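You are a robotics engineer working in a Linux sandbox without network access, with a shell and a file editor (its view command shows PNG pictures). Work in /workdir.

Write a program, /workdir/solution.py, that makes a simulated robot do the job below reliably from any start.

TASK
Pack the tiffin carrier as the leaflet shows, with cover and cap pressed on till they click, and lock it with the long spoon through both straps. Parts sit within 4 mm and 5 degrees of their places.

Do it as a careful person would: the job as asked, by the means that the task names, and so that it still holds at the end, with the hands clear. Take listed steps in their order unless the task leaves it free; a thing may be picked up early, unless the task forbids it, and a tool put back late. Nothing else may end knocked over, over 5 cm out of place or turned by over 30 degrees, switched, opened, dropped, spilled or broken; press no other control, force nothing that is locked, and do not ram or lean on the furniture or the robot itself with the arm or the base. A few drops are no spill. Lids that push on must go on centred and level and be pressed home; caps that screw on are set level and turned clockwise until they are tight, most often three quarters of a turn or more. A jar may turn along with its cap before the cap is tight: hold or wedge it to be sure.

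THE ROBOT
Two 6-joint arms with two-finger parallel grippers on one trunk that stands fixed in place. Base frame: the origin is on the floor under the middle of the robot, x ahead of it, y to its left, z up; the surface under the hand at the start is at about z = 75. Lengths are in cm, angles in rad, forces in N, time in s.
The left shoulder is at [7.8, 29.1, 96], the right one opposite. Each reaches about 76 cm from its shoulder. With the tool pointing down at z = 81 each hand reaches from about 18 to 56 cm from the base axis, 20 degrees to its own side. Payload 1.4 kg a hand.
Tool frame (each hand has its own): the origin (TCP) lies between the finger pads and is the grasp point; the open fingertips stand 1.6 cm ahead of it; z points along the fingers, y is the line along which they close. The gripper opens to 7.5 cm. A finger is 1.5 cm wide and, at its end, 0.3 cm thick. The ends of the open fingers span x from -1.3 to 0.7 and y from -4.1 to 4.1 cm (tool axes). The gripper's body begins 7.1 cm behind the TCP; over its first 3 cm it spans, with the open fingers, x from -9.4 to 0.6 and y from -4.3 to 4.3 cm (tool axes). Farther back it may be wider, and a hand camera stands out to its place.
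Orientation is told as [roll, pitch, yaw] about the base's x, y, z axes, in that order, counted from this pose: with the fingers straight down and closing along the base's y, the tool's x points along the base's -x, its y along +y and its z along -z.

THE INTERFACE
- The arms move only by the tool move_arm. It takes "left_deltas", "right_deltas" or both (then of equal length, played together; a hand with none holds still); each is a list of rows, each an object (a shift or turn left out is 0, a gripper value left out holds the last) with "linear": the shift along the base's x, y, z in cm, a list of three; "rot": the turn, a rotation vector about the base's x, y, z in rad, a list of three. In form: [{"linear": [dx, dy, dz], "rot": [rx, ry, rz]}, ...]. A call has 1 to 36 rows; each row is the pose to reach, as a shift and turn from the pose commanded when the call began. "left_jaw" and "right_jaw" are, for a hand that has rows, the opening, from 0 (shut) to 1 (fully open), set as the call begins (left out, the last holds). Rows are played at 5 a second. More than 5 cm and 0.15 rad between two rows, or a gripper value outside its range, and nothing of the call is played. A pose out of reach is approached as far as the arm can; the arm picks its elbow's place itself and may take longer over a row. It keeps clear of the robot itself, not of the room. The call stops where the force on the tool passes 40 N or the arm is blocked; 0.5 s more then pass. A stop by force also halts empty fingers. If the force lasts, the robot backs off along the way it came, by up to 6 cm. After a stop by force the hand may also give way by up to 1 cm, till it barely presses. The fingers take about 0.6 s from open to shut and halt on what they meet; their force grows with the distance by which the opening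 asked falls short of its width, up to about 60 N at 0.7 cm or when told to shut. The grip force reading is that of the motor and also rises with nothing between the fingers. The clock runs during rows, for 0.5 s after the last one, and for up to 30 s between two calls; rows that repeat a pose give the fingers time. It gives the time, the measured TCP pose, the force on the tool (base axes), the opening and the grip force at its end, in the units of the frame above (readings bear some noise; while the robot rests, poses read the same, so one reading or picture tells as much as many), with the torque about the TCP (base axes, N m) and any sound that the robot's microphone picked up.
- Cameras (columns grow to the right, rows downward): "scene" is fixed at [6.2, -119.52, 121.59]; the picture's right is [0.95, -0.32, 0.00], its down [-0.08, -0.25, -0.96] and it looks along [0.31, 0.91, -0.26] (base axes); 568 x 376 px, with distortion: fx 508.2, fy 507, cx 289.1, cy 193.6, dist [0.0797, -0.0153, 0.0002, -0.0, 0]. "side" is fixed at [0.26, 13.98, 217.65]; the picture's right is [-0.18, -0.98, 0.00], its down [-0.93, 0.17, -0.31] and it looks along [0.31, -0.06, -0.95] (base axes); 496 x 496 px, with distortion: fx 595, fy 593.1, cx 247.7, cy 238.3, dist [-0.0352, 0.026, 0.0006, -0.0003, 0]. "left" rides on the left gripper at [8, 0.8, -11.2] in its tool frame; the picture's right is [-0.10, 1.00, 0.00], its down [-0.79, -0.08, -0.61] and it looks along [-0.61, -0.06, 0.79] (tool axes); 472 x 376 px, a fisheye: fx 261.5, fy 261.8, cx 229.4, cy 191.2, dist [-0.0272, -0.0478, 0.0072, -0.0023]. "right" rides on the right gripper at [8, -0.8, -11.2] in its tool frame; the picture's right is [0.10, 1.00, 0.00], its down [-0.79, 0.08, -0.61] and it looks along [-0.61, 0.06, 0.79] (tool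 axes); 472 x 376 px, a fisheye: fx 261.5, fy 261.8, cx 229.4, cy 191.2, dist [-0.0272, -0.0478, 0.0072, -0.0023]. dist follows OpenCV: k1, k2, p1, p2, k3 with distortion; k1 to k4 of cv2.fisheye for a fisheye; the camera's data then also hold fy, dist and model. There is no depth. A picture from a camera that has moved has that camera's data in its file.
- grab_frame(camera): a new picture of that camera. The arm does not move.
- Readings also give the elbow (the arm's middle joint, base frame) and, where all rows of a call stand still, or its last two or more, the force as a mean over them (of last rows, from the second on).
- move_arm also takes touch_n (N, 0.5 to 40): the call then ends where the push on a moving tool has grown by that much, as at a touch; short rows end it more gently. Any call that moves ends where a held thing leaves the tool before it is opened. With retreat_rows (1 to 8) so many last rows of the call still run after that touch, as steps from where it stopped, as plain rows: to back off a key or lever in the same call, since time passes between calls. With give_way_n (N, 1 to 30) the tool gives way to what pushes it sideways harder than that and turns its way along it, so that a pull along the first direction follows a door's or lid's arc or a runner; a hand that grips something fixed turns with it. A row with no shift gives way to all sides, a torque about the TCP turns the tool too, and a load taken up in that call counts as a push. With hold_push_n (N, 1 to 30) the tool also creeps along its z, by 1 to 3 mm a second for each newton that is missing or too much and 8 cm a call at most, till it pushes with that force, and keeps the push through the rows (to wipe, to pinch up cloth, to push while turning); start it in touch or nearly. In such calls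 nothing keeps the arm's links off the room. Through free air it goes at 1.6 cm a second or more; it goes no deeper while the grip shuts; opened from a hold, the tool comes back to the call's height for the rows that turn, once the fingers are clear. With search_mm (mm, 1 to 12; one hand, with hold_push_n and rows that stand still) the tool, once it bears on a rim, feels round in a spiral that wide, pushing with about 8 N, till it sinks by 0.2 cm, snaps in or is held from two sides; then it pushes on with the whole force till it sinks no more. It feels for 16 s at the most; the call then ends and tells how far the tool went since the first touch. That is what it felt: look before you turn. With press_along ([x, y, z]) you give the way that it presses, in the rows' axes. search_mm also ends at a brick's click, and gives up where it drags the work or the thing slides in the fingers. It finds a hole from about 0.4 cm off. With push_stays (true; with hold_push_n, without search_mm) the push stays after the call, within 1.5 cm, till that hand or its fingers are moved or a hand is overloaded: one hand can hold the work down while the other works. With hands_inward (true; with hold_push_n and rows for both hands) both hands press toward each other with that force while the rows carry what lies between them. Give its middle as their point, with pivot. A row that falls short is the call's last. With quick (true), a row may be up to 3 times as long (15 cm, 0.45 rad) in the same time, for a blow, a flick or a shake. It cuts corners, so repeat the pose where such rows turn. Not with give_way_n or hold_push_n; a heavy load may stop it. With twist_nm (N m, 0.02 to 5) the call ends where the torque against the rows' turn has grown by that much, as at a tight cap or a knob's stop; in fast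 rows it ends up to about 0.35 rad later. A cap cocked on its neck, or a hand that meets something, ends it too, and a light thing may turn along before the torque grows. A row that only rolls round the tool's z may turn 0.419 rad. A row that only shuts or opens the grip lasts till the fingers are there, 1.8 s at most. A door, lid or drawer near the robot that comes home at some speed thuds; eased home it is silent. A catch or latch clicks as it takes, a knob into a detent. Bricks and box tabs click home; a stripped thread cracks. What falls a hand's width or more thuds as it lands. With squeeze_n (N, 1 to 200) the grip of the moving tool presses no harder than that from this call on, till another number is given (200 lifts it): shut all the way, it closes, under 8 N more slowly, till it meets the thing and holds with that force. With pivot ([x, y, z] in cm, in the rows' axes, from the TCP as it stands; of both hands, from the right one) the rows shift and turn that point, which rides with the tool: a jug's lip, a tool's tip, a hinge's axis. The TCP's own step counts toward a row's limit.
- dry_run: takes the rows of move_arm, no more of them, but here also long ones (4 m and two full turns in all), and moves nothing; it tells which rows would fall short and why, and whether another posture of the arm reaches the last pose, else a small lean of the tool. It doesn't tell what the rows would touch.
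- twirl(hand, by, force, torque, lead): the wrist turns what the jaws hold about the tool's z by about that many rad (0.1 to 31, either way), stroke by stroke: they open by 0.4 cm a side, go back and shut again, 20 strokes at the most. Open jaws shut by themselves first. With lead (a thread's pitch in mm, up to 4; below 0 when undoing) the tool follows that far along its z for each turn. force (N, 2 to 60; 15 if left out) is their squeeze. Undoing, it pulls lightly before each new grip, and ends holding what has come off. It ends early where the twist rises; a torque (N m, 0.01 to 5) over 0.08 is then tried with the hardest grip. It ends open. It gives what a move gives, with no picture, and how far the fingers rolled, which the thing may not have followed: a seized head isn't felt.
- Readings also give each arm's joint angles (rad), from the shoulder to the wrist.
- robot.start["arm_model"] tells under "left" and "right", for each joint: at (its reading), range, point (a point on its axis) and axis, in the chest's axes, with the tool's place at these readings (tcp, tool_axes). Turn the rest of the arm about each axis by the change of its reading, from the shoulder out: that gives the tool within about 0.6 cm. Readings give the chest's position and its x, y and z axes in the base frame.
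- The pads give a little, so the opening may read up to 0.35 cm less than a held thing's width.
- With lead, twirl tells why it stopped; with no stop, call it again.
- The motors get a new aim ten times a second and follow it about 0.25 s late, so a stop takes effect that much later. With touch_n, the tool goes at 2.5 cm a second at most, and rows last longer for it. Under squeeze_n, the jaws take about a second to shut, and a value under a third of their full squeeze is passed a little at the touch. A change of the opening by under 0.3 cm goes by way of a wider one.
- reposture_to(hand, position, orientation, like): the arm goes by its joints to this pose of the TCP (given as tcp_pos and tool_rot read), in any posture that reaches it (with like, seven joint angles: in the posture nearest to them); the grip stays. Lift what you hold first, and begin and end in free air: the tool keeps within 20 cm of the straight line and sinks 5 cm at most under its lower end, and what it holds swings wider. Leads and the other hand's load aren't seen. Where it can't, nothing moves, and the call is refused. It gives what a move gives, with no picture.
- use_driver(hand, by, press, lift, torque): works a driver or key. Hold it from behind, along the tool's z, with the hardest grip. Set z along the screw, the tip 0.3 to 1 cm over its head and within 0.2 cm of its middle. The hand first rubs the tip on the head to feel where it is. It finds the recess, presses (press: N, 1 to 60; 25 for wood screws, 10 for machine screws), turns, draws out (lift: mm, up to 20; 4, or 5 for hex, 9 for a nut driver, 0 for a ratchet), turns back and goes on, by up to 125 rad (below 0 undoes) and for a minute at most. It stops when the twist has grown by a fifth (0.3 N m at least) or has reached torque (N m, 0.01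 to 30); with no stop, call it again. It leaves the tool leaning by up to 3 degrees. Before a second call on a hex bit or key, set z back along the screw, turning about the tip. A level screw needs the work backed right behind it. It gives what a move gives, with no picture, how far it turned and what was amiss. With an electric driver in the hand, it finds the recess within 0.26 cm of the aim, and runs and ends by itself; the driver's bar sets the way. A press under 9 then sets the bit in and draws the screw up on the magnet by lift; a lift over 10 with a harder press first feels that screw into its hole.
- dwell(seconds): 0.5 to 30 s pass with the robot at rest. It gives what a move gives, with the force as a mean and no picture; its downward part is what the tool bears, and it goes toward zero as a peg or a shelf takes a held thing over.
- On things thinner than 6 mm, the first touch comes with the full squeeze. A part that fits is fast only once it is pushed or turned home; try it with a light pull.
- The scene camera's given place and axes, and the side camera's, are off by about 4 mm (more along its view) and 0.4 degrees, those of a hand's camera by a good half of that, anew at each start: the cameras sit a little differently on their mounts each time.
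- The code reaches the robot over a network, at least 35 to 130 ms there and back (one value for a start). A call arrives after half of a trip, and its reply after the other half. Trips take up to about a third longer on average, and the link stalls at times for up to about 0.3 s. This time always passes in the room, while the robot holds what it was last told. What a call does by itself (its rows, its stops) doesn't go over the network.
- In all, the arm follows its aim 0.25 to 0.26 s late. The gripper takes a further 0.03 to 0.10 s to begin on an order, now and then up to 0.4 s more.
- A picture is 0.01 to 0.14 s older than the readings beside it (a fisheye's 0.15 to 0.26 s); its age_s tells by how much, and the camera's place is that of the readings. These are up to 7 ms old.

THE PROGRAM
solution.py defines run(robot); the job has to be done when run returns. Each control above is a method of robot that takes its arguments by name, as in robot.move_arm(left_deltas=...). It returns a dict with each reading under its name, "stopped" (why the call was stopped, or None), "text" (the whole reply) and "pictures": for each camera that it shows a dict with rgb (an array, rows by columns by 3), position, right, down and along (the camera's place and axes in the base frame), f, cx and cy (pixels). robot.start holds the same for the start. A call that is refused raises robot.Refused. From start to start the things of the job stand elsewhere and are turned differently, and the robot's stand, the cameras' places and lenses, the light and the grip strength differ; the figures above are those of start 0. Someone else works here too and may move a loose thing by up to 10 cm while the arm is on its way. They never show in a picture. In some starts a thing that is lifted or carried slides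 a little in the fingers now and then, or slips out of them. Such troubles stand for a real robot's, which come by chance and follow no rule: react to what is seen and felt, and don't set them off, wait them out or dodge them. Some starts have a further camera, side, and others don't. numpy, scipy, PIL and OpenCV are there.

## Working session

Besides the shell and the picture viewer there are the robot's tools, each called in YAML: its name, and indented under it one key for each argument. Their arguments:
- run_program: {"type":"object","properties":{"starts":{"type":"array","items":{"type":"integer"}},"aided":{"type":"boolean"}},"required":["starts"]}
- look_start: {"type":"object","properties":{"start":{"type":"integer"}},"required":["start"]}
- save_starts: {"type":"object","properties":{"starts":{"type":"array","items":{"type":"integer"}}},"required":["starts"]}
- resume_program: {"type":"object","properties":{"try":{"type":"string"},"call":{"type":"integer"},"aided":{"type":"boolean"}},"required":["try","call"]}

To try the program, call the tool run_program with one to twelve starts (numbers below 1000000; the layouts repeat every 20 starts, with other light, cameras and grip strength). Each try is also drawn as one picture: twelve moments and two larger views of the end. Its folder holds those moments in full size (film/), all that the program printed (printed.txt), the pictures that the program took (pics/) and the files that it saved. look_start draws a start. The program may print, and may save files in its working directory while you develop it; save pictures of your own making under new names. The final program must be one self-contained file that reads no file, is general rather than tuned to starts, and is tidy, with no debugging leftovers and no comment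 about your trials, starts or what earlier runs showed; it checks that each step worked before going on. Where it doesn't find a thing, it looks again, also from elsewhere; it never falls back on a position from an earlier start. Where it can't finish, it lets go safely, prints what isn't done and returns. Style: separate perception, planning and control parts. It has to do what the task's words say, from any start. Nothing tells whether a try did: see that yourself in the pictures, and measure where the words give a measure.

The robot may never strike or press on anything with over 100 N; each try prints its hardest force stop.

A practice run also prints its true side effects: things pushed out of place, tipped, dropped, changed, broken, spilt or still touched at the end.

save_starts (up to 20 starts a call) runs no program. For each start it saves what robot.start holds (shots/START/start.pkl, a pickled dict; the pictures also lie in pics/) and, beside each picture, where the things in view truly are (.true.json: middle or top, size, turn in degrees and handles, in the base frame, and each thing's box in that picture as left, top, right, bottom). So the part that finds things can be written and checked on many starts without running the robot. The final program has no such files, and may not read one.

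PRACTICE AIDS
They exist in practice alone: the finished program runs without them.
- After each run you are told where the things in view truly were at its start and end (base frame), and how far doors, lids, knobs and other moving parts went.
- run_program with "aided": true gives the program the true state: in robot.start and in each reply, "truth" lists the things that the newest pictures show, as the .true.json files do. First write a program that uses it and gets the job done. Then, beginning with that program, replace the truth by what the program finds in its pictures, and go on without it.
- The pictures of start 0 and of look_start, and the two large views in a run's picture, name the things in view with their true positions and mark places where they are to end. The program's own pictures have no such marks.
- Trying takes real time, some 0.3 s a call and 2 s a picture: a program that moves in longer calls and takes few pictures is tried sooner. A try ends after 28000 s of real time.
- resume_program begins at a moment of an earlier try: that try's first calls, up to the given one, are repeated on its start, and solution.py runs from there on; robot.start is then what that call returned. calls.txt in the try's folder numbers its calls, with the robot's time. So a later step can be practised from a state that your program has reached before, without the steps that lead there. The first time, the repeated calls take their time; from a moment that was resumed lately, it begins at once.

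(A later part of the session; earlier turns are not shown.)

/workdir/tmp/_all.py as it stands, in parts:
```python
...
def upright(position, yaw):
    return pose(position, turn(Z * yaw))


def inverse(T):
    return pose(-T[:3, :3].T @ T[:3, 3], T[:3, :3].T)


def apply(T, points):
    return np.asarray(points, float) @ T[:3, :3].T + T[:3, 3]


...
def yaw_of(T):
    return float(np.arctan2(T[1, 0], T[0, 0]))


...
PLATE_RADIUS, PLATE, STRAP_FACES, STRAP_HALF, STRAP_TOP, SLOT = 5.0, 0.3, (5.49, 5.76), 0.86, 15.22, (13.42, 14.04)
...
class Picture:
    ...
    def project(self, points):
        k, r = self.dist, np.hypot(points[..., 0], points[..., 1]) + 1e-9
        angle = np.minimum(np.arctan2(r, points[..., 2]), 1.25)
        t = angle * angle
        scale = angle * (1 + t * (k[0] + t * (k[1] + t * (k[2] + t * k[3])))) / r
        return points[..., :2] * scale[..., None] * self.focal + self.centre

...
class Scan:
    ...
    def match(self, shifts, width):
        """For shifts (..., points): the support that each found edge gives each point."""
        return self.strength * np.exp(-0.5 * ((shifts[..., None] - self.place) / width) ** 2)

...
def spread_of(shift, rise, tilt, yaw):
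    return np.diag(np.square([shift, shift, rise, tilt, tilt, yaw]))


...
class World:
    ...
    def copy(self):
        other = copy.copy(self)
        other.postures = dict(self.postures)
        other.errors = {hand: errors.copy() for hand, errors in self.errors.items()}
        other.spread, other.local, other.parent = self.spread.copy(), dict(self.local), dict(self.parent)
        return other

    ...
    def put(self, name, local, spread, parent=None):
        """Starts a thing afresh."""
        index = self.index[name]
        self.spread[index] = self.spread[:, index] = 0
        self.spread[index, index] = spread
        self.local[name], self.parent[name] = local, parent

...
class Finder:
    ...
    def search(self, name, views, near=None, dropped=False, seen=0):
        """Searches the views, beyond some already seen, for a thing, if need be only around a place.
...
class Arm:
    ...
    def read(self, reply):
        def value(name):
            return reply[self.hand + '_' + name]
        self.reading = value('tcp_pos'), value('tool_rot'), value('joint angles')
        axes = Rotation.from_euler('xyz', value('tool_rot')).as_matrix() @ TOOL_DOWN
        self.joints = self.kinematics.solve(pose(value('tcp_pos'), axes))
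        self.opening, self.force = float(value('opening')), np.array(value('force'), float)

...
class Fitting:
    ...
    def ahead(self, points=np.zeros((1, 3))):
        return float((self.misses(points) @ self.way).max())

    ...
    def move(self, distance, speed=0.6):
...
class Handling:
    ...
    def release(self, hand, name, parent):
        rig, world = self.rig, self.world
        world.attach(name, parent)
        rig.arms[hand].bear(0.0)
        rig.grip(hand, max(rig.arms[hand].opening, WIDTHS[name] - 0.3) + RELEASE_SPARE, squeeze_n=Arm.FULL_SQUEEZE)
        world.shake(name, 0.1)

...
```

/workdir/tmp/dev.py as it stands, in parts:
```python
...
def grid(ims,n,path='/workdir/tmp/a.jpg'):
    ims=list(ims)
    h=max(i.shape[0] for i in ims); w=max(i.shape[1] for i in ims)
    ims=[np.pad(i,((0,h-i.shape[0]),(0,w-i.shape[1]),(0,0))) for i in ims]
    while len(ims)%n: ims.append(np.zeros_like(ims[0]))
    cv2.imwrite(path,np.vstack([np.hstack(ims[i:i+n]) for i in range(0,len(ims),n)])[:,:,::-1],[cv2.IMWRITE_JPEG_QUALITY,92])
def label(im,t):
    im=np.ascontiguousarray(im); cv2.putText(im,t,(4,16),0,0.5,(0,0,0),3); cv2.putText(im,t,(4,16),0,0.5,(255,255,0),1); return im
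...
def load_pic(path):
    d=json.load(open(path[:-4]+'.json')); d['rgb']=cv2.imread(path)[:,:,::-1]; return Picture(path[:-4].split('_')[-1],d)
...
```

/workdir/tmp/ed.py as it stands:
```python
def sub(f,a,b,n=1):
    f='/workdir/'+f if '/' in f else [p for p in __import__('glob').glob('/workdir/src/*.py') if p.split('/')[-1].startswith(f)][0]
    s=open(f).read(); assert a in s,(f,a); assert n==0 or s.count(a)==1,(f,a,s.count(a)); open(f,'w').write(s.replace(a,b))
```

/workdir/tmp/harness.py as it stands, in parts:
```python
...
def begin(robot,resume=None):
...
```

```bash
cd /workdir; cat > tmp/z1.py <<'E'
import glob,re,pickle,numpy as np,sys
sys.path.insert(0,'/workdir/tmp')
from dev import *
rows=[]
for f in sorted(glob.glob('/workdir/runs/0[2-5]*/calls.log')):
    L=open(f).read().split('\n')
    for i,l in enumerate(L):
        m=re.match(r'== seated spoon \[(.*?)\] (\S+) \[(.*?)\]',l)
        if not m: continue
        e=np.array(m[1].split(),float); t=np.array(m[3].split(),float)
        last=[k for k in L[:i] if k.startswith('       spoon')][-1]
        s=np.array(re.search(r'\[(.*?)\]',last)[1].split(),float)
        if np.linalg.norm(t[:2])>3 or np.linalg.norm(t)==0: continue
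        print(f.split('/')[3],'held %.2f y %.2f z %.2f'%(1.47+s[0],s[1],s[2]),'est %.2f z %.2f'%(abs(e[0]),e[2]),'true %.2f'%np.linalg.norm(t[:2]))
        rows.append((1.47+s[0],abs(e[0]),np.linalg.norm(t[:2])))
r=np.array(rows); print(len(r),r.mean(0),r.std(0),'true-held',(r[:,2]-r[:,0]).mean(),(r[:,2]-r[:,0]).std(),'true-est',(r[:,2]-r[:,1]).mean(),(r[:,2]-r[:,1]).std())
E
python tmp/z1.py | tail -60; cat src/f_world.py
```

```text
023_start23 held 1.37 y 0.03 z -0.01 est 1.43 z 13.69 true 1.40
025_start21 held 1.50 y 0.01 z -0.04 est 1.41 z 13.67 true 1.43
027_start23 held 1.55 y -0.02 z -0.19 est 1.59 z 13.55 true 1.60
027_start28 held 1.41 y 0.05 z 0.05 est 1.21 z 13.64 true 1.35
027_start31 held 1.48 y 0.12 z 0.01 est 1.38 z 13.62 true 1.48
027_start32 held 1.39 y -0.17 z -0.10 est 1.44 z 13.55 true 1.58
027_start35 held 1.40 y 0.09 z 0.10 est 1.31 z 13.68 true 1.49
027_start36 held 1.41 y -0.03 z -0.07 est 1.39 z 13.59 true 1.36
027_start37 held 1.58 y -0.17 z -0.17 est 1.48 z 13.54 true 1.40
030_start40 held 1.58 y 0.13 z 0.08 est 1.92 z 13.75 true 1.75
030_start40 held 1.42 y -0.09 z -0.23 est 1.38 z 13.50 true 1.34
030_start41 held 1.37 y 0.03 z 0.08 est 1.23 z 13.79 true 1.30
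030_start43 held 1.58 y -0.14 z -0.03 est 1.54 z 13.62 true 1.40
030_start44 held 1.46 y -0.11 z -0.04 est 1.36 z 13.58 true 1.39
030_start46 held 1.54 y -0.04 z 0.07 est 1.45 z 13.63 true 1.41
030_start47 held 1.39 y -0.14 z 0.00 est 1.39 z 13.68 true 1.36
030_start48 held 1.40 y 0.09 z -0.03 est 1.39 z 13.60 true 1.42
030_start53 held 1.51 y -0.16 z 0.02 est 1.47 z 13.62 true 1.63
030_start54 held 1.39 y -0.14 z -0.00 est 1.28 z 13.69 true 1.33
032_start51 held 1.42 y -0.15 z 0.01 est 1.37 z 13.69 true 1.49
033_start25 held 1.44 y -0.08 z 0.12 est 1.40 z 13.76 true 1.58
034_start24 held 1.54 y -0.14 z 0.04 est 1.51 z 13.69 true 1.48
034_start40 held 1.54 y 0.03 z -0.10 est 1.51 z 13.55 true 1.62
034_start45 held 1.49 y -0.02 z 0.06 est 1.38 z 13.74 true 1.43
034_start49 held 1.47 y -0.07 z 0.09 est 1.44 z 13.58 true 1.43
034_start52 held 1.55 y 0.09 z -0.03 est 1.50 z 13.66 true 1.40
034_start56 held 1.48 y -0.10 z -0.03 est 1.49 z 13.61 true 1.52
034_start57 held 1.36 y -0.15 z -0.13 est 1.44 z 13.59 true 1.40
034_start58 held 1.47 y -0.01 z 0.05 est 1.39 z 13.65 true 1.56
034_start59 held 1.56 y 0.08 z 0.01 est 1.54 z 13.58 true 1.50
036_start50 held 1.45 y -0.08 z -0.06 est 1.42 z 13.64 true 1.50
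038_start58 held 1.38 y 0.05 z -0.05 est 1.22 z 13.63 true 1.30
039_start58 held 1.45 y 0.07 z -0.04 est 1.26 z 13.64 true 1.34
041_start60 held 1.50 y -0.05 z -0.10 est 1.48 z 13.57 true 1.50
041_start61 held 1.44 y -0.05 z -0.21 est 1.53 z 13.53 true 1.60
041_start62 held 1.37 y 0.04 z -0.04 est 1.43 z 13.60 true 1.50
041_start63 held 1.50 y -0.16 z -0.10 est 1.52 z 13.57 true 1.60
041_start65 held 1.44 y 0.13 z -0.15 est 1.41 z 13.57 true 1.30
041_start66 held 1.51 y 0.13 z 0.06 est 1.40 z 13.72 true 1.53
041_start67 held 1.42 y 0.01 z 0.06 est 1.32 z 13.73 true 1.48
041_start68 held 1.50 y 0.16 z 0.11 est 1.33 z 13.74 true 1.44
041_start69 held 1.48 y 0.03 z -0.19 est 1.50 z 13.56 true 1.61
041_start70 held 1.50 y 0.09 z -0.01 est 1.48 z 13.63 true 1.52
041_start71 held 1.46 y 0.00 z -0.09 est 1.40 z 13.61 true 1.40
045_start60 held 1.41 y 0.01 z 0.04 est 1.46 z 13.64 true 1.50
047_start60 held 1.43 y 0.08 z -0.11 est 1.44 z 13.59 true 1.40
049_start87 held 1.51 y 0.08 z 0.07 est 1.43 z 13.69 true 1.61
049_start88 held 1.53 y 0.12 z 0.31 est 1.47 z 13.87 true 1.70
049_start89 held 1.39 y 0.02 z -0.07 est 1.32 z 13.66 true 1.43
49 [1.46 1.43 1.47] [0.06 0.11 0.11] true-held 0.008148067176246882 0.09531613158635445 true-est 0.04651541411502238 0.08939628081159696


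# ======================================================================================
# Perception 3: one Kalman filter for the arms' hidden errors and the poses of all things.
# ======================================================================================

HANDS = ('left', 'right')


def spread_of(shift, rise, tilt, yaw):
    return np.diag(np.square([shift, shift, rise, tilt, tilt, yaw]))


class Posture:
    """What an arm reads at one moment, and the side from which each joint came."""

    def __init__(self, joints, side, opening, load=0.0):
        self.joints, self.side, self.opening, self.load = np.array(joints), np.array(side), opening, load


class View:
    """A hand camera's picture with the postures of both arms."""

    def __init__(self, picture, postures):
        self.picture, self.hand, self.postures = picture, picture.camera, postures


class World:
    """Poses are kept in the axes of a parent: the room (None), a hand or another thing."""
    OFFSET, SAG, PLAY, DRIFT, MOUNT, BASE = (slice(6 * i, 6 * i + 6) for i in range(6))
    ERRORS = np.array([[0, 0, 0, 0, 0, 0], [0, 0.8, 1.0, 1.8, 4, 0], [-2.6, -1.0, -0.6, -0.4, -1.4, -0.4],
                       [0, 0, 0, 0, 0, 0], [0, 0, 0, -3, 0, 0], [0, 0, 0, 0, -15, 0]]).ravel() * 1e-3
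    DOUBTS = np.array([[10, 10, 10, 35, 30, 42], [0, 0.7, 0.8, 2.5, 2.5, 2.5], [0.5, 0.5, 0.5, 0.6, 0.6, 0.6],
                       [0.8, 0.8, 1, 1.3, 1.3, 1.3], [170, 170, 200, 4, 4, 4], [1100, 800, 500, 5, 7, 0]]).ravel() * 1e-3
    FLOOR = spread_of(0.025, 0.04, 0.005, 0.004)

    def __init__(self, kinematics, mounts, postures):
        self.kinematics, self.mounts, self.postures = kinematics, mounts, dict(postures)
        self.errors = {hand: self.ERRORS.copy() for hand in HANDS}
        self.index = {hand: slice(36 * i, 36 * i + 36) for i, hand in enumerate(HANDS)}
        self.index.update({name: slice(72 + 6 * i, 78 + 6 * i) for i, name in enumerate(SHAPES)})
        self.spread = np.diag(np.concatenate([self.DOUBTS, self.DOUBTS, np.zeros(6 * len(SHAPES))]) ** 2)
        self.local, self.parent = {}, {}
        for hand in HANDS:
            ahead = pose(kinematics[hand].base + (32, 0, -11), TOOL_DOWN)
            self.postures[hand] = Posture(kinematics[hand].solve(ahead), np.zeros(6), 0)
            self.tell(None, hand, ahead, (0.4, 0.4, 0.4, 1, 1, 1))
        self.postures = dict(postures)

    def copy(self):
        other = copy.copy(self)
        other.postures = dict(self.postures)
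        other.errors = {hand: errors.copy() for hand, errors in self.errors.items()}
        other.spread, other.local, other.parent = self.spread.copy(), dict(self.local), dict(self.parent)
        return other

    def adopt(self, other):
        self.__dict__.update(other.__dict__)

    def assume(self, postures):
        """The arms are now in these postures; the unexplained part of their errors fades with the way gone."""
        for hand, posture in postures.items():
            way = np.linalg.norm(posture.joints - self.postures[hand].joints)
            kept = np.exp(-way / 0.4 - (0.08 if way > 1e-4 else 0))
            drift = np.arange(len(self.spread))[self.index[hand]][self.DRIFT]
            self.errors[hand][self.DRIFT] *= kept
            self.spread[drift] *= kept
            self.spread[:, drift] *= kept
            self.spread[drift, drift] += (1 - kept ** 2) * self.DOUBTS[self.DRIFT] ** 2
            self.postures[hand] = posture

    def _causes(self, hand, posture):
        torques = self.kinematics[hand].weight_torques(posture.joints, posture.load)
        return np.hstack([np.eye(6), np.diag(torques), np.diag(posture.side), np.eye(6)])

    def joint_error(self, hand, posture=None):
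        return self._causes(hand, posture or self.postures[hand]) @ self.errors[hand][:24]

    def true_joints(self, hand):
        return self.postures[hand].joints + self.joint_error(hand)

    def mount(self, hand):
        return twisted(self.mounts[hand], self.errors[hand][self.MOUNT])

    def stand(self, hand):
        """Carries poses from the axes of the arm's own model into the room."""
        foot = pose(self.kinematics[hand].base)
        return twisted(foot, self.errors[hand][self.BASE]) @ inverse(foot)

    def pose(self, name):
        """The pose in the room of a thing or a hand."""
        if name is None:
            return np.eye(4)
        if name in HANDS:
            return self.stand(name) @ self.kinematics[name].tool(self.true_joints(name))
        return self.pose(self.parent[name]) @ self.local[name]

    def camera(self, hand):
        return self.pose(hand) @ self.mount(hand)

    def _slope(self, name):
        """How the twist of a pose follows from the filter's unknowns."""
        if name in self.local:
            slope = adjoint(inverse(self.local[name])) @ self._slope(self.parent[name])
            slope[:, self.index[name]] += np.eye(6)
            return slope
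        slope = np.zeros((6, len(self.spread)))
        if name is not None:
            arm, joints, own = self.kinematics[name], self.true_joints(name), slope[:, self.index[name]]
            own[:, :24] = arm.jacobian(joints) @ self._causes(name, self.postures[name])
            own[:, self.BASE] = adjoint(inverse(arm.tool(joints)) @ pose(arm.base))
        return slope

    def _between(self, base, name):
        relative = inverse(self.pose(base)) @ self.pose(name)
        return relative, self._slope(name) - adjoint(inverse(relative)) @ self._slope(base)

    def between(self, base, name):
        """A thing's pose in the axes of another, with its covariance."""
        relative, slope = self._between(base, name)
        return relative, slope @ self.spread @ slope.T

    def _from_camera(self, hand, name):
        relative, slope = self._between(hand, name)
        relative = inverse(self.mount(hand)) @ relative
        slope[:, self.index[hand]][:, self.MOUNT] -= adjoint(inverse(relative))
        return relative, slope

    def put(self, name, local, spread, parent=None):
        """Starts a thing afresh."""
        index = self.index[name]
        self.spread[index] = self.spread[:, index] = 0
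        self.spread[index, index] = spread
        self.local[name], self.parent[name] = local, parent

    def revise(self, name, change):
        """Changes a thing's estimate by a pose in its own axes, for another that looks much the same."""
        lever, index = adjoint(inverse(change)), self.index[name]
        self.local[name] = self.local[name] @ change
        self.spread[index] = lever @ self.spread[index]
        self.spread[:, index] = self.spread[:, index] @ lever.T

    def over_boards(self, points):
        """How far inside the nearest board's edge each point is."""
        inside = np.full(np.shape(points)[:-1], -np.inf)
        for board in BOARDS:
            if board in self.local:
                off = np.abs(apply(inverse(self.local[board]), points)[..., :2]) - BOARD_HALF
                inside = np.maximum(inside, -np.linalg.norm(np.maximum(off, 0), axis=-1) - np.minimum(off.max(-1), 0))
        return inside

    def board_corners(self):
        return np.array([apply(self.local[board], SHAPES[board].solids[0].points) for board in BOARDS])

    def beyond_boards(self, points):
        """How far each point is beyond the far edges of the boards."""
        ends = self.board_corners()
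        order = np.argsort(ends[:, :, 1].mean(1))
        return points[..., 0] - np.interp(points[..., 1], ends[order, :, 1].mean(1), ends[order, :, 0].max(1))

    def before_boards(self, points):
        """How far each point is short of the boards' near edge, where the table soon ends."""
        return self.board_corners()[..., 0].min() - points[..., 0]

    def rest_pose(self, name, place):
        """How a thing would rest here; None where it may lean on a board's edge."""
        inside = self.over_boards(apply(place, X[None] * ([[-8], [7]] if name == 'spoon' else 0)))
        level = upright((*place[:2, 3], TABLE + BOARD * (inside.min() > 1.0)), yaw_of(place))
        if name in BOARDS or (name == 'frame' and inside.min() <= 1.0):
            return upright((*place[:2, 3], TABLE), yaw_of(place))
        if name == 'spoon' and place[2, 3] > TABLE + SPOON_REST - 0.45:
            return upright((*place[:2, 3], TABLE + SPOON_REST), yaw_of(place))
        if inside.min() <= 1.0 and inside.max() >= -RADII[name] - 0.7:
            return None
        return level @ SPOON_LYING if name == 'spoon' else level

    def settle(self, name):
        """Takes in that a thing rests on the table or a board, a cap or pot perhaps on its side or head, unless it plainly does not."""
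        place, spread = self.between(None, name)
        rest, quarters = self.rest_pose(name, place), round(2 * tilt_of(place) / np.pi) * (name in ROLLING)
        if rest is None:
            lowest = place[2, 3] + min(0, HEIGHTS.get(name, 0) * place[2, 2]) - RADII[name] * np.sin(tilt_of(place))
            if name != 'spoon' and lowest < TABLE + BOARD + 1:
                floor = TABLE + BOARD * (self.over_boards(place[:3, 3]) > 0)
                self.tell(None, name, shifted(place, Z * (floor - lowest)), (9, 9, 0.25, 9, 9, 9), place[:3, :3].T)
            return
        askew = quarters * np.pi / 2 - tilt_of(place)
        if quarters:
            tipped = turn(askew * unit(np.cross(Z, place[:3, 2]))) @ place[:3, :3]
            rest = pose(rest[:3, 3] + Z * (RADII[name], HEIGHTS[name])[quarters - 1], tipped)
        up = place[2, :3]
        if -1.5 < place[2, 3] - rest[2, 3] < 0.1 + 3 * np.sqrt(up @ spread[:3, :3] @ up) and abs(askew) < (0.25 if quarters else 0.15):
            doubt = 0.11 if name == 'spoon' and rest[2, 3] < TABLE + BOARD + 0.5 else 0.03
            self.tell(None, name, rest, (9, 9, doubt, doubt / 10, doubt / 10, 9), place[:3, :3].T)

    def lower(self, name, doubt):
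        """A thing has dropped onto what is below it, within this many cm of straight down."""
        place = upright((*self.pose(name)[:2, 3], TABLE), yaw_of(self.pose(name)))
        rest = self.rest_pose(name, place)
        self.put(name, place if rest is None else rest, spread_of(doubt, doubt / 3, doubt / 10, doubt / 5))

    def topmost(self, name):
        """The highest of the parts that stand on a thing, or the thing itself."""
        return max([name] + [self.topmost(child) for child in self.children(name) if child != 'spoon'], key=lambda part: self.pose(part)[2, 3])

    def children(self, name):
        return [child for child, parent in self.parent.items() if parent == name]

    def held(self):
        return [name for name, parent in self.parent.items() if parent in HANDS]

    def attach(self, name, parent):
        """From now on the thing rides with this parent."""
        relative, slope = self._between(parent, name)
        change = np.eye(len(self.spread))
        change[self.index[name]] = slope
        self.spread = change @ self.spread @ change.T
        self.local[name], self.parent[name] = relative, parent

    def shake(self, name, size):
        """The thing may have slid or rocked by about this many cm, in the fingers or on what it stands on."""
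        if self.parent[name] in HANDS:
            lever = adjoint(inverse(self.local[name]))
            spread = lever @ spread_of(size, size, size / 4, size / 4) @ lever.T
        else:
            spread = spread_of(size, size / 3, size / 12, size / 5)
        self.spread[self.index[name], self.index[name]] += spread

    def _correct(self, slope, pull, shrink):
        cross = self.spread @ slope.T
        step = cross @ pull
        self.spread -= cross @ shrink @ cross.T
        self.spread = (self.spread + self.spread.T) / 2
        for hand in HANDS:
            self.errors[hand] += step[self.index[hand]]
        for name in self.local:
            self.local[name] = twisted(self.local[name], step[self.index[name]])

    def tell(self, base, name, relative, doubts, axes=np.eye(3)):
        """Takes in that a thing has this pose in the axes of another, with a doubt for its shift along and its turn about each of some axes."""
        expected, slope = self._between(base, name)
        noise = adjoint(pose(0 * Z, axes)) * doubts
        shrink = np.linalg.inv(slope @ self.spread @ slope.T + noise @ noise.T)
        self._correct(slope, shrink @ twist_between(expected, relative), shrink)

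    def hider(self, hand, but=None):
        """Tells which points, in the camera's axes, lie behind a gripper or a thing."""
        camera = self.camera(hand)
        blockers = [(Shape([], hand_solids(self.postures[h].opening)[:7 if h == hand else None]), self.pose(h)) for h in HANDS]
        blockers += [(SHAPES[name], self.pose(name)) for name in self.local if name != but and name not in BOARDS]

        def hidden(points):
            behind = np.zeros(len(points), bool)
            for shape, place in blockers:
                seen_from = inverse(place) @ camera
                behind |= shape.hides(apply(seen_from, points), seen_from[:3, 3], margin=0.2)
            return behind
        return hidden

    def fit(self, view, name):
        """Fits a thing where the filter expects it; None if too little of it would be in sight."""
        expected, slope = self._from_camera(view.hand, name)
        margin = -250 if name in BOARDS else -70
        if expected[2, 3] < 0 or not view.picture.holds(view.picture.project(expected[:3, 3]), margin):
            return None
        spread = slope @ self.spread @ slope.T + self.FLOOR
        hidden = self.hider(view.hand, name)
        fit = fit_shape(view.picture, SHAPES[name], expected, spread, hidden)
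        if fit is None or fit.count < 20:
            return None
        off = twist_between(expected, fit.relative)
        fit.surprise = float(off @ np.linalg.solve(spread, off))
        fit.likeness = view.picture.likeness(SHAPES[name], fit.relative, hidden)
        return fit

    def accept(self, view, name, fit):
        expected, slope = self._from_camera(view.hand, name)
        spread = slope @ self.spread @ slope.T + self.FLOOR
        pull = np.linalg.solve(spread, twist_between(expected, fit.relative))
        self._correct(slope, pull, np.linalg.solve(np.eye(6) + fit.information @ spread, fit.information))
```

```bash
cd /workdir; cat tmp/y7.py; awk '$2>300 && $2<640' runs/048_start92/calls.txt | awk '{print $4}' | sort | uniq -c; awk '$2>300' runs/048_start92/calls.txt | head -1;  awk '$2>640' runs/048_start92/calls.txt | head -1; ls runs/048_start92/pics/*.png | wc -l; cat src/h_grips.py
```

```text
from dev import *
run=sys.argv[1]; pt=eval(sys.argv[2]); ims=[]
fs=sorted(glob.glob(f'/workdir/runs/{run}/pics/*.png'),key=lambda f:int(f.split('/')[-1].split('_')[0]))
for f in fs[-2:]:
    p=load_pic(f); px=p.project(apply(inverse(p.given),np.array([pt],float)))[0]
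    im=cv2.getRectSubPix(np.clip(p.raw*1.1,0,255).astype(np.uint8),(240,200),tuple(map(float,px)))
    ims.append(label(cv2.resize(im,None,fx=2.5,fy=2.5,interpolation=cv2.INTER_CUBIC)[::-1,::-1].copy(),f.split('/')[-1]))
grid(ims,2)
      4 dry_run
     62 grab_frame
    137 move_arm
140 304.8 s move_arm
343 642.6 s move_arm
229


# ======================================================================================
# Planning 1: where the parts belong, how they can be gripped, and what room they take.
# ======================================================================================

WIDTHS = {'frame': 0.3, 'cover': 2 * KNOB_RADIUS, 'cap': 2 * CAP_RADIUS, 'pot': 2 * POT_RADIUS, 'lid': 0.78,
          'spoon': 2 * BOWL_RADII[1], **{tin: 0.3 for tin in TINS}}
MASSES = {'frame': 0.35, 'dal': 0.21, 'cover': 0.02, 'rice': 0.19, 'bread': 0.1, 'pot': 0.03, 'cap': 0.01, 'lid': 0.08, 'spoon': 0.03}
GRIP_SPARE, RELEASE_SPARE = 2.0, 1.0
TIN_MOUTH = np.vstack([ring(4.5, z, 110) for z in (2.2, 3.1)] + [ring(radius, TIN_HEIGHT, 110) for radius in np.arange(4.5, 6.1, 0.25)])
SPOON_RESTS = corners((-5.7, 4.6), np.linspace(-1.6, 1.6, 5), (-0.2, -0.8))


def grip_at(point, heading, lean, tip, roll=0.0):
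    """The tool's pose with its pads on a point and its fingertips at a height."""
    R = tool_axes(heading, lean, roll)
    height = tip + 1.6 * np.cos(lean) + 0.7 * abs(np.sin(lean)) + 2 * abs(np.sin(roll))
    return pose(point + R[:, 2] * (height - point[2]) / R[2, 2], R)


@functools.lru_cache(None)
def grips_of(name):
    """Tool poses in the thing's axes, and a cost for how much less sure each grip is."""
    leans, sides, grips = (0.0, 0.15, 0.3, 0.45, 0.6, 0.75), (np.pi / 2, -np.pi / 2), []
    if name in TINS:
        for side, off, way, lean in itertools.product(sides, (-0.35, -0.17, 0, 0.17, 0.35), sides, leans):
            wall = turn(Z * (side + off)) @ (4.62, 0, 3.3)
            grips.append((grip_at(wall, side + off + way, lean, 2.5), abs(off) + 3 * (lean - 0.3) ** 2))
    elif name in ROUND:
        height, tips = {'cover': (1.0, (0.58,)), 'cap': (0.6, (0.22, 0.4)), 'pot': (1.9, (1.2, 1.6))}[name]
        for heading, lean, tip in itertools.product(np.arange(24) * np.pi / 12, (-0.15,) + leans, tips):
            grips.append((grip_at(Z * height, heading, lean, tip), 4 * (lean - 0.2) ** 2 + 3 * (tip - tips[0])))
    elif name == 'lid':
        grips = [(grip_at(Z * LID_BAR, way, lean, 2.2), 3 * (lean - 0.2) ** 2) for way in sides for lean in leans]
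    elif name == 'frame':
        for x, way, lean in itertools.product((1, -1), sides, leans + (0.9,)):
            grips.append((grip_at(np.array([x * np.mean(STRAP_FACES), 0, 12.8]), way, lean, 11.6), 3 * (lean - 0.3) ** 2))
    else:
        for way, off, lean, (roll, tip) in itertools.product((np.pi, 0), (0, 0.3, -0.3, 0.55, -0.55), leans[1:],
                                                             ((0, -1.15), (0.15, -1.15), (-0.15, -1.15), (0, -0.6), (0, -0.33))):
            cost = 3 * abs(off) + 12 * abs(roll) + (3 * (lean - 0.45) ** 2 if tip < -1 else 2 + 6 * (tip + 0.6) + 3 * lean)
            grips.append((grip_at(BOWL, way + off, lean, tip, roll), cost))
    return np.array([grip for grip, _ in grips]), np.array([cost for _, cost in grips])


def stem_grips(place):
    """The same for the stem of a spoon that lies anyhow; best low, and where it spans its rests."""
    grips, costs = [], []
    for x, way, lean, roll in itertools.product(np.arange(-6.5, 3.6, 1.4), (0, np.pi), (-0.3, 0, 0.3, 0.6), (0, 0.12, -0.12, 0.25, -0.25)):
        point = apply(place, X * x)
        for tip in (-0.6, -0.35, -0.15, 0.0, 0.15, 0.3):
            grips.append(grip_at(point, yaw_of(place) + way, lean, point[2] + tip - 2 * abs(roll), roll))
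            costs.append(0.06 * (x - 1.5) ** 2 + 3 * (not -4 < x < 3) + 3 * lean ** 2 + 8 * abs(roll) + 5 * (tip + 0.6))
    return inverse(place) @ np.array(grips), np.array(costs)


def odd_grips(name, place):
    """The same for a cap or pot in any attitude: across its width, or across the top of a cap that stands on edge."""
    axis, middle, grips = place[:3, 2], apply(place, Z * HEIGHTS[name] / 2), []
    top = middle + RADII[name] * unit(Z - axis * axis[2])
    for heading, lean in itertools.product(np.arctan2(axis[1], axis[0]) + np.arange(24) * np.pi / 12, np.arange(-0.6, 0.8, 0.15)):
        ahead, across = turn(Z * heading).T[:2]
        askew = abs(across @ axis)
        if askew < 0.3:
            for depth, off in itertools.product((0.1, 0.35, 0.7), (0, 0.3, -0.3, 0.6, -0.6)):
                grips.append((grip_at(middle + off * ahead, heading, lean, middle[2] - depth - RADII[name] * askew),
                              20 * askew ** 2 + 6 * off ** 2 + 6 * (0.7 - depth) * (1.1 - abs(axis[2]))))
        elif askew > 0.85 and name == 'cap' and abs(lean) < 0.4:
            for depth, off in itertools.product((0.25, 0.5, 0.8, 1.2), (0, 0.3, -0.3)):
                grips.append((grip_at(top + off * across, heading, lean, top[2] - depth), 10 * (1 - askew) + 3 * (1.2 - depth) + 3 * lean ** 2))
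    grips, costs = inverse(place) @ np.array([grip for grip, _ in grips]), np.array([cost for _, cost in grips])
    ups = np.array([tool_axes(0, lean, roll)[2] for lean in np.arange(-0.6, 0.8, 0.15) for roll in (-0.75, 0, 0.75)])
    return grips, costs + unsteadiness(name, np.arccos(np.clip((grips[:, 2, :3] @ ups.T).max(1), -1, 1))) / 2


def width_of(name, grip):
    """How wide a thing is between the fingers."""
    if name == 'spoon' and apply(grip, Z)[0] < BOWL[0] - BOWL_RADII[0]:
        return STEM_WIDTH
    return CAP_HEIGHT if name == 'cap' and abs(grip[2, 1]) > 0.7 else WIDTHS[name]


def unsteadiness(name, tilts):
    """A cost for letting go of a cap or pot that is tilted; it is 6 where it would no longer fall upright."""
    return 6 * np.square(tilts / np.arctan2(RADII[name], HEIGHTS[name] / 2))


def drag_of(name, places):
    """How far a tilted cap or pot has to be dragged on its lowest edge to turn upright between the fingers; not at all if it would fall so."""
    tilts = np.arccos(np.clip(places[..., 2:3, 2], -1, 1))
    return -unit(places[..., :3, 2] * (1, 1, 0)) * RADII[name] * (tilts - 0.4) * (unsteadiness(name, tilts) > 4.5)


@functools.lru_cache(None)
def cloud_of(name):
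    """Points on those parts of a thing that a hand could run into."""
    if name == 'frame':
        heights = np.linspace(0.6, STRAP_TOP, 19)
        return np.vstack([corners((5.65, -5.65), (-0.8, 0.8), heights), ring(PLATE_RADIUS, PLATE, 16)])
    if name == 'spoon':
        return np.vstack([spaced((-8, 0, 0.1), (5, 0, 0.1), 0.8), corners((SPOON_TIP,), (-0.3, 0.3), (0.1,)), ring(1, 0, 10) * BOWL_RADII + BOWL])
    if name == 'lid':
        return np.vstack([ring(LID_RADIUS, 0.5, 24), corners((6.2, -6.2), (-1.2, 1.2), (0.7,)),
                          corners((0,), np.linspace(-2.3, 2.3, 6), (2.4, LID_BAR + 0.3))])
    if name in TINS:
        rolls = corners((-2, -1, 0, 1, 2), (-3.1, -2.4, 2.4, 3.1), (1.7,) if name == 'bread' else ())
        return np.vstack([ring(TIN_RADIUS, TIN_HEIGHT, 32), ring(TIN_RADIUS, 1.5, 16), corners((6.2, -6.2), (-1.2, 1.2), TIN_EARS[1:]), rolls])
    if name == 'cover':
        return np.vstack([ring(COVER_RADIUS, COVER_HEIGHT, 24), ring(KNOB_RADIUS, KNOB_TOP, 6)])
    return np.vstack([ring(RADII[name], HEIGHTS[name], 16), ring(RADII[name], 0, 16)])


@functools.lru_cache(None)
def bulk_of(name):
    """A convex solid around a thing."""
    points = cloud_of(name)
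    outline = points[ConvexHull(points[:, :2]).vertices][::2 if name != 'spoon' else 1]
    ends = points[np.abs(points[:, 0]) > 5.5]
    zs = (-0.5, 0.3) if name == 'spoon' else (0, points[:, 2].max())
    return Block(np.vstack([np.vstack([outline, ends]) * (1, 1, 0) + Z * z for z in zs]))


def spine_of(name):
    """Points within a thing's radius of which all of it lies, seen from above."""
    return spaced((-8, 0, 0), (7.5, 0, 0), 1.5) if name == 'spoon' else np.zeros((1, 3))


def seat_poses(name):
    """The equally good poses of a part in the axes of what it sits on."""
    yaws = np.arange(24) * np.pi / 12 if name in ROUND else (0, np.pi)
    return np.array([upright((0, 0, 0), yaw) @ pose(SEATS[name][1]) for yaw in yaws])


def seat_error(name, local):
    """How far a part, posed in the axes of what it sits on, is shifted and turned from its seat."""
    miss = min((twist_between(seat, local) for seat in seat_poses(name)), key=lambda twist: np.linalg.norm(twist[3:]))
    return float(np.linalg.norm(miss[:3])), tilt_of(local) if name in ROUND else float(np.linalg.norm(miss[3:]))


def awkwardness(name, seats):
    """A cost, by hand and seat, for feeding the spoon in from another side than the hand's own, where the other hand can't watch."""
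    return 3 * (name == 'spoon') * np.square(1 - np.multiply.outer((1, -1), seats[..., 1, 0]))


def gates_of(name):
    """The narrow places on a part's way in: how far before the seat each comes, and the points of the part that meet it."""
    if name == 'spoon':
        return [(x - SPOON_TIP - SEATS[name][1][0], SPOON_TIP * X[None]) for x in (STRAP_FACES[1], -STRAP_FACES[0])]
    if name in EARED:
        ear = (LID_EARS if name == 'lid' else TIN_EARS)[0]
        return [(STRAP_TOP - ear - seat_height(name), corners((5.6, -5.6), (0,), (ear,)))]
    return [({'cover': TIN_HEIGHT, 'pot': RING_TOP, 'cap': POT_HEIGHT}[name] - SEATS[name][1][2], ring(RADII[name], 0, 8))]


def run_up(name):
    """The straight way by which a part comes to its seat, from the seat back to its start, in the part's axes."""
    if name == 'spoon':
        return X * (gates_of(name)[0][0] + 2.5)
    return Z * ((seat_height('lid') + 1.5 if name in ROLLING else STRAP_TOP + 1.2) - seat_height(name))
```

```bash
cd /workdir/tmp; cat ed.py; cat > e.py <<'E'
from ed import sub
sub('c_',"(1.47, 0, sum(SLOT) / 2))","(1.44, 0, sum(SLOT) / 2))")
sub('f_','''    def topmost(self, name):''','''    def sink_spoon(self):
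        """The spoon, let go of in the slots, has sunk onto their floors."""
        local = self.local['spoon']
        self.put('spoon', upright((*local[:2, 3], SLOT[0] + 0.13), yaw_of(local)), spread_of(0.18, 0.06, 0.012, 0.02), 'frame')

    def topmost(self, name):''')
sub('o_','''        self.release(hand, name, fitting.base)
''','''        self.release(hand, name, fitting.base)
        if name == 'spoon':
            self.world.sink_spoon()
''')
sub('n_','''                if abs(self.ahead()) > 0.12:
                    self.move(0, 0.35)''','''                if not -0.14 < self.ahead() < 0.07:
                    self.move(-0.04, 0.35)''')
E
python e.py; cd ..; cat > solution.py <<'F'
import sys; sys.path.insert(0,'/workdir/tmp')
from harness import *
def run(robot):
    job,_=begin(robot); job.run()
F
```

```text
def sub(f,a,b,n=1):
    f='/workdir/'+f if '/' in f else [p for p in __import__('glob').glob('/workdir/src/*.py') if p.split('/')[-1].startswith(f)][0]
    s=open(f).read(); assert a in s,(f,a); assert n==0 or s.count(a)==1,(f,a,s.count(a)); open(f,'w').write(s.replace(a,b))
```

run_program:
  starts: [92,88]
  aided: true

```text
start 92: the program ran to its end; ended at 987 s after 527 calls; force stops 0; side effects: none; picture: runs/050_start92/film.png
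truly, at the start (base frame, cm): carrier frame middle [58.2, 1.1, 82.6], turned -79.0 degrees; dal tin middle [42.2, -0.9, 77.0], turned 55.0 degrees; rice tin middle [43.6, -18.1, 77.8], turned -146.0 degrees; bread tin middle [36.1, 36.2, 77.8], turned 17.0 degrees; pickle pot middle [49.1, 37.8, 77.1], turned -76.0 degrees; carrier lid middle [41.6, -35.7, 77.8], turned 28.0 degrees; locking spoon middle [57.9, -25.4, 76.9], turned -89.0 degrees; dal cover middle [41.1, 17.9, 76.5], turned 106.0 degrees; pot cap middle [58.0, 38.8, 76.0], turned 13.0 degrees; holder cap middle [35.4, -53.4, 76.4], turned -49.0 degrees; toothpick holder middle [37.8, -51.1, 76.4], turned -46.0 degrees; first tiffin board middle [44.7, 26.4, 75.4], turned -94.0 degrees; curry plate middle [39.6, -66.7, 76.4], turned -50.0 degrees; second tiffin board middle [51.9, -27.5, 76.0], turned -89.0 degrees; teaspoon middle [59.5, 28.0, 75.7], turned -84.0 degrees; tumbler middle [63.0, 14.5, 79.6], turned -90.0 degrees
truly, at the end (base frame, cm): carrier frame middle [42.3, 4.4, 82.6], turned -68.0 degrees; dal tin middle [42.2, 4.5, 77.4], turned 112.0 degrees; rice tin middle [42.3, 4.3, 81.4], turned -68.0 degrees; bread tin middle [42.2, 4.3, 85.4], turned -69.0 degrees; pickle pot middle [42.2, 4.3, 85.1], turned -161.0 degrees; carrier lid middle [42.4, 4.4, 89.4], turned 111.0 degrees; locking spoon middle [42.9, 3.2, 88.3], turned -68.0 degrees; dal cover middle [42.2, 4.5, 78.4], turned 143.0 degrees; pot cap middle [42.2, 4.3, 86.2], turned -9.0 degrees; holder cap middle [35.4, -53.4, 76.4], turned -49.0 degrees; toothpick holder middle [37.8, -51.1, 76.4], turned -46.0 degrees; curry plate middle [39.6, -66.7, 76.4], turned -50.0 degrees; first tiffin board middle [44.7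, 26.4, 75.4], turned -94.0 degrees; second tiffin board middle [51.9, -27.5, 76.0], turned -89.0 degrees
Taking it up again: stopped in row 19 (left hand): the held thing left the tool; the commanded pose is now the measured one
Taking it up again: stopped in row 11 (left hand): the held thing left the tool; the commanded pose is now the measured one
The carrier is packed and locked.

start 88: the program ran to its end; ended at 887 s after 484 calls; force stops 0; side effects: none; picture: runs/050_start88/film.png
truly, at the start (base frame, cm): carrier frame middle [55.4, -16.1, 82.6], turned -112.0 degrees; dal tin middle [39.7, 5.0, 77.8], turned -88.0 degrees; rice tin middle [37.3, -24.1, 77.5], turned -14.0 degrees; bread tin middle [40.4, 26.6, 77.8], turned 94.0 degrees; pickle pot middle [49.4, 13.5, 77.1], turned 119.0 degrees; carrier lid middle [40.6, -46.9, 77.8], turned -61.0 degrees; locking spoon middle [53.0, -41.5, 76.9], turned -90.0 degrees; dal cover middle [51.9, 4.9, 76.5], turned -88.0 degrees; pot cap middle [42.3, 16.2, 76.3], turned -123.0 degrees; second tiffin board middle [47.0, -43.5, 76.0], turned -90.0 degrees; first tiffin board middle [45.2, 13.2, 75.4], turned -88.0 degrees; tumbler middle [63.0, -0.5, 79.6], turned -90.0 degrees
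truly, at the end (base frame, cm): carrier frame middle [43.3, -9.8, 82.6], turned -67.0 degrees; dal tin middle [43.2, -9.7, 77.4], turned -67.0 degrees; rice tin middle [43.2, -9.7, 81.4], turned -66.0 degrees; bread tin middle [43.3, -9.7, 85.4], turned 114.0 degrees; pickle pot middle [43.4, -9.7, 85.1], turned 98.0 degrees; carrier lid middle [43.4, -9.7, 89.4], turned -67.0 degrees; locking spoon middle [43.9, -11.2, 88.3], turned -67.0 degrees; dal cover middle [43.2, -9.7, 78.4], turned -81.0 degrees; pot cap middle [43.4, -9.7, 86.2], turned -175.0 degrees; toothpick holder middle [37.8, -66.1, 76.4], turned -46.0 degrees; second tiffin board middle [47.0, -43.5, 76.0], turned -90.0 degrees; holder cap middle [35.4, -68.4, 76.4], turned -49.0 degrees
The carrier is packed and locked.
```

```bash
cd /workdir; cp tmp/solution_048.py solution.py; for s in 92 88; do grep -A14 "== seated spoon" runs/050_start$s/calls.log | grep "seated\|look" | cut -c1-110;  grep -B9 "== seated spoon" runs/050_start$s/calls.log | cut -c1-110; done; ls runs/048_start92/pics/*.png | sed 's/.*\///' | sort -n | awk -F_ '$1>130 && $1<400' | tr '\n' ' '; awk '$1>=128 && $1<=360' runs/048_start92/calls.txt | awk '{printf "%s", substr($4,1,1)}'
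```

```text
== seated spoon [-1.23 -0.13 13.52] 0.017 [ 0.6  -1.2   1.95]
517 look l  lid 0.91/124/4 frame 0.79/101/1 spoon 0.93/71/1 board1 0.88/28/1 board2 0.97/79/1 dal 0.73/77/1 ri
524 look r  lid 0.85/124/4 frame 0.80/118/2 spoon 0.87/108/1 board1 0.94/78/1 dal 0.65/90/2 rice 0.85/117/1 br
504 look l  spoon 0.89/54/1 lid 0.86/123/0 frame 0.86/87/2 board2 0.97/67/1 rice 0.79/48/1 bread 0.79/73/1
505 look r  spoon 0.82/49/1 lid 0.79/30/0 frame 0.76/115/1 board1 0.95/52/1 dal 0.48/102/2 rice 0.86/123/0 bre
       spoon [-0.02  0.14 -0.01 -0.12  0.18  0.29] sd [0.05 0.03 0.04 1.19 0.55 0.39] ('tip', array([-0.02,  0
506 move r 4 {'squeeze_n': 200, 'right_jaw': 0.516} [45.82, -3.26, 89.97] [1.2, 0.0, -0.5] 3.87  
507 look l  spoon 0.91/66/2 lid 0.87/124/0 frame 0.84/87/1 board2 0.97/69/1 rice 0.81/48/1 bread 0.78/63/0
508 look r  spoon 0.78/60/3 lid 0.78/47/0 frame 0.80/115/1 board1 0.91/52/1 dal 0.45/98/1 rice 0.86/122/0 brea
509 move r 17  [45.72, -3.27, 95.78] [-1.2, -0.4, -0.6] 3.87  
510 look l  spoon 0.91/66/3 lid 0.86/124/1 frame 0.83/86/1 board2 0.98/89/1 rice 0.80/48/1 bread 0.79/65/0
511 look r  spoon 0.91/58/4 lid 0.82/78/0 frame 0.84/136/1 board1 0.97/66/2 dal 0.44/95/0 rice 0.83/67/0 bread
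== seated spoon [-1.23 -0.13 13.52] 0.017 [ 0.6  -1.2   1.95]
== seated spoon [-1.42  0.04 13.6 ] 0.008 [ 0.6  -1.4   1.95]
475 look r  lid 0.90/125/9 frame 0.84/127/1 spoon 0.90/83/4 board1 0.94/89/3 board2 0.92/24/2 dal 0.50/115/1 r
481 look l  lid 0.87/122/1 frame 0.88/93/1 spoon 0.88/62/2 board2 0.97/93/3 dal 0.60/38/0 rice 0.91/91/0 bread
462 look l  spoon 0.84/36/0 lid 0.88/90/0 frame 0.85/86/1 board2 0.97/65/0 dal 0.65/80/0 rice 0.73/107/1 bread
463 look r  spoon 0.88/34/0 lid 0.92/80/3 frame 0.85/25/0 board2 0.96/60/1
       spoon [-0.09 -0.06 -0.   -0.64 -0.46 -0.05] sd [0.07 0.03 0.06 1.46 0.61 0.47] ('tip', array([-0.09, -0
464 move r 4 {'squeeze_n': 200, 'right_jaw': 0.5226666666666666} [46.2, -16.82, 89.12] [1.7, 0.9, 0.2] 3.91  
465 look l  spoon 0.86/42/0 lid 0.89/91/0 frame 0.88/88/0 board2 0.95/63/0 dal 0.63/80/0 rice 0.73/108/0 bread
466 look r  spoon 0.91/45/2 lid 0.93/79/1 frame 0.91/32/1 board2 0.97/63/0
467 move r 17  [46.24, -16.94, 95.45] [0.0, 0.4, -0.4] 3.91  
468 look l  spoon 0.92/68/1 lid 0.91/127/1 frame 0.85/121/0 board2 0.97/74/0 dal 0.63/80/0 rice 0.74/108/0 bre
469 look r  spoon 0.89/42/2 lid 0.94/49/1 frame 0.83/35/0 board2 0.97/92/0
== seated spoon [-1.42  0.04 13.6 ] 0.008 [ 0.6  -1.4   1.95]
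132_left.png 134_left.png 138_left.png 141_left.png 143_left.png 145_left.png 148_left.png 152_left.png 153_left.png 155_left.png 157_left.png 161_left.png 169_right.png 171_right.png 179_right.png 182_right.png 184_right.png 187_right.png 189_right.png 191_right.png 195_right.png 197_right.png 200_right.png 202_right.png 206_right.png 208_right.png 210_right.png 216_right.png 218_right.png 220_right.png 222_right.png 225_right.png 229_right.png 231_right.png 233_right.png 240_right.png 244_right.png 246_right.png 248_right.png 253_right.png 265_right.png 269_right.png 271_right.png 277_right.png 279_right.png 281_right.png 283_right.png 285_right.png 287_right.png 290_right.png 292_right.png 294_right.png 302_right.png 304_right.png 306_right.png 309_right.png 314_right.png 318_right.png 321_right.png 323_right.png 325_right.png 330_right.png 332_right.png 334_right.png 338_right.png 340_right.png 342_right.png 351_right.png 359_right.png 363_right.png 365_right.png 374_right.png 379_right.png 382_right.png 386_right.png 390_right.png 392_right.png mgmgmmgdmmdmmgmgmmmmmmgdmgmgmgmgmgmmmgmgmgmgmmmgmgmgmmmmgmgmgmgmmgmmgmgmgmmmmmmgmmgmgmgmmmmgmmmmmmmmmmgmmmgmgmmmmgmgmgmgmgmgmgmgmgmmmmmmmgmgmgmgmmmmgmmmgmmgmgmgmmmgmgmgmmmgmgmgmmmmmmmgmmmmmmmgmmmgmgmmmmdmmgmmmmgdmgdmgdmmgmgmmmmmmmmgd
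```

```bash
cd /workdir/tmp; cat > z2.py <<'E'
from dev import *
run=sys.argv[1]; pt=eval(sys.argv[2]); ims=[]
for n in sys.argv[3:]:
    f=glob.glob(f'/workdir/runs/{run}/pics/{n}_*.png')[0]
    p=load_pic(f); px=p.project(apply(inverse(p.given),np.array([pt],float)))[0]
    im=cv2.getRectSubPix(np.clip(p.raw*1.1,0,255).astype(np.uint8),(220,180),tuple(map(float,px)))
    ims.append(label(cv2.resize(im,None,fx=1.9,fy=1.9,interpolation=cv2.INTER_CUBIC)[::-1,::-1].copy(),f.split('/')[-1]))
grid(ims,4)
E
python z2.py 048_start92 "(50,-1.4,79.5)" 157 191 200 202 210 218 248 277 292 323 340 351
```

```text
(no output)
```

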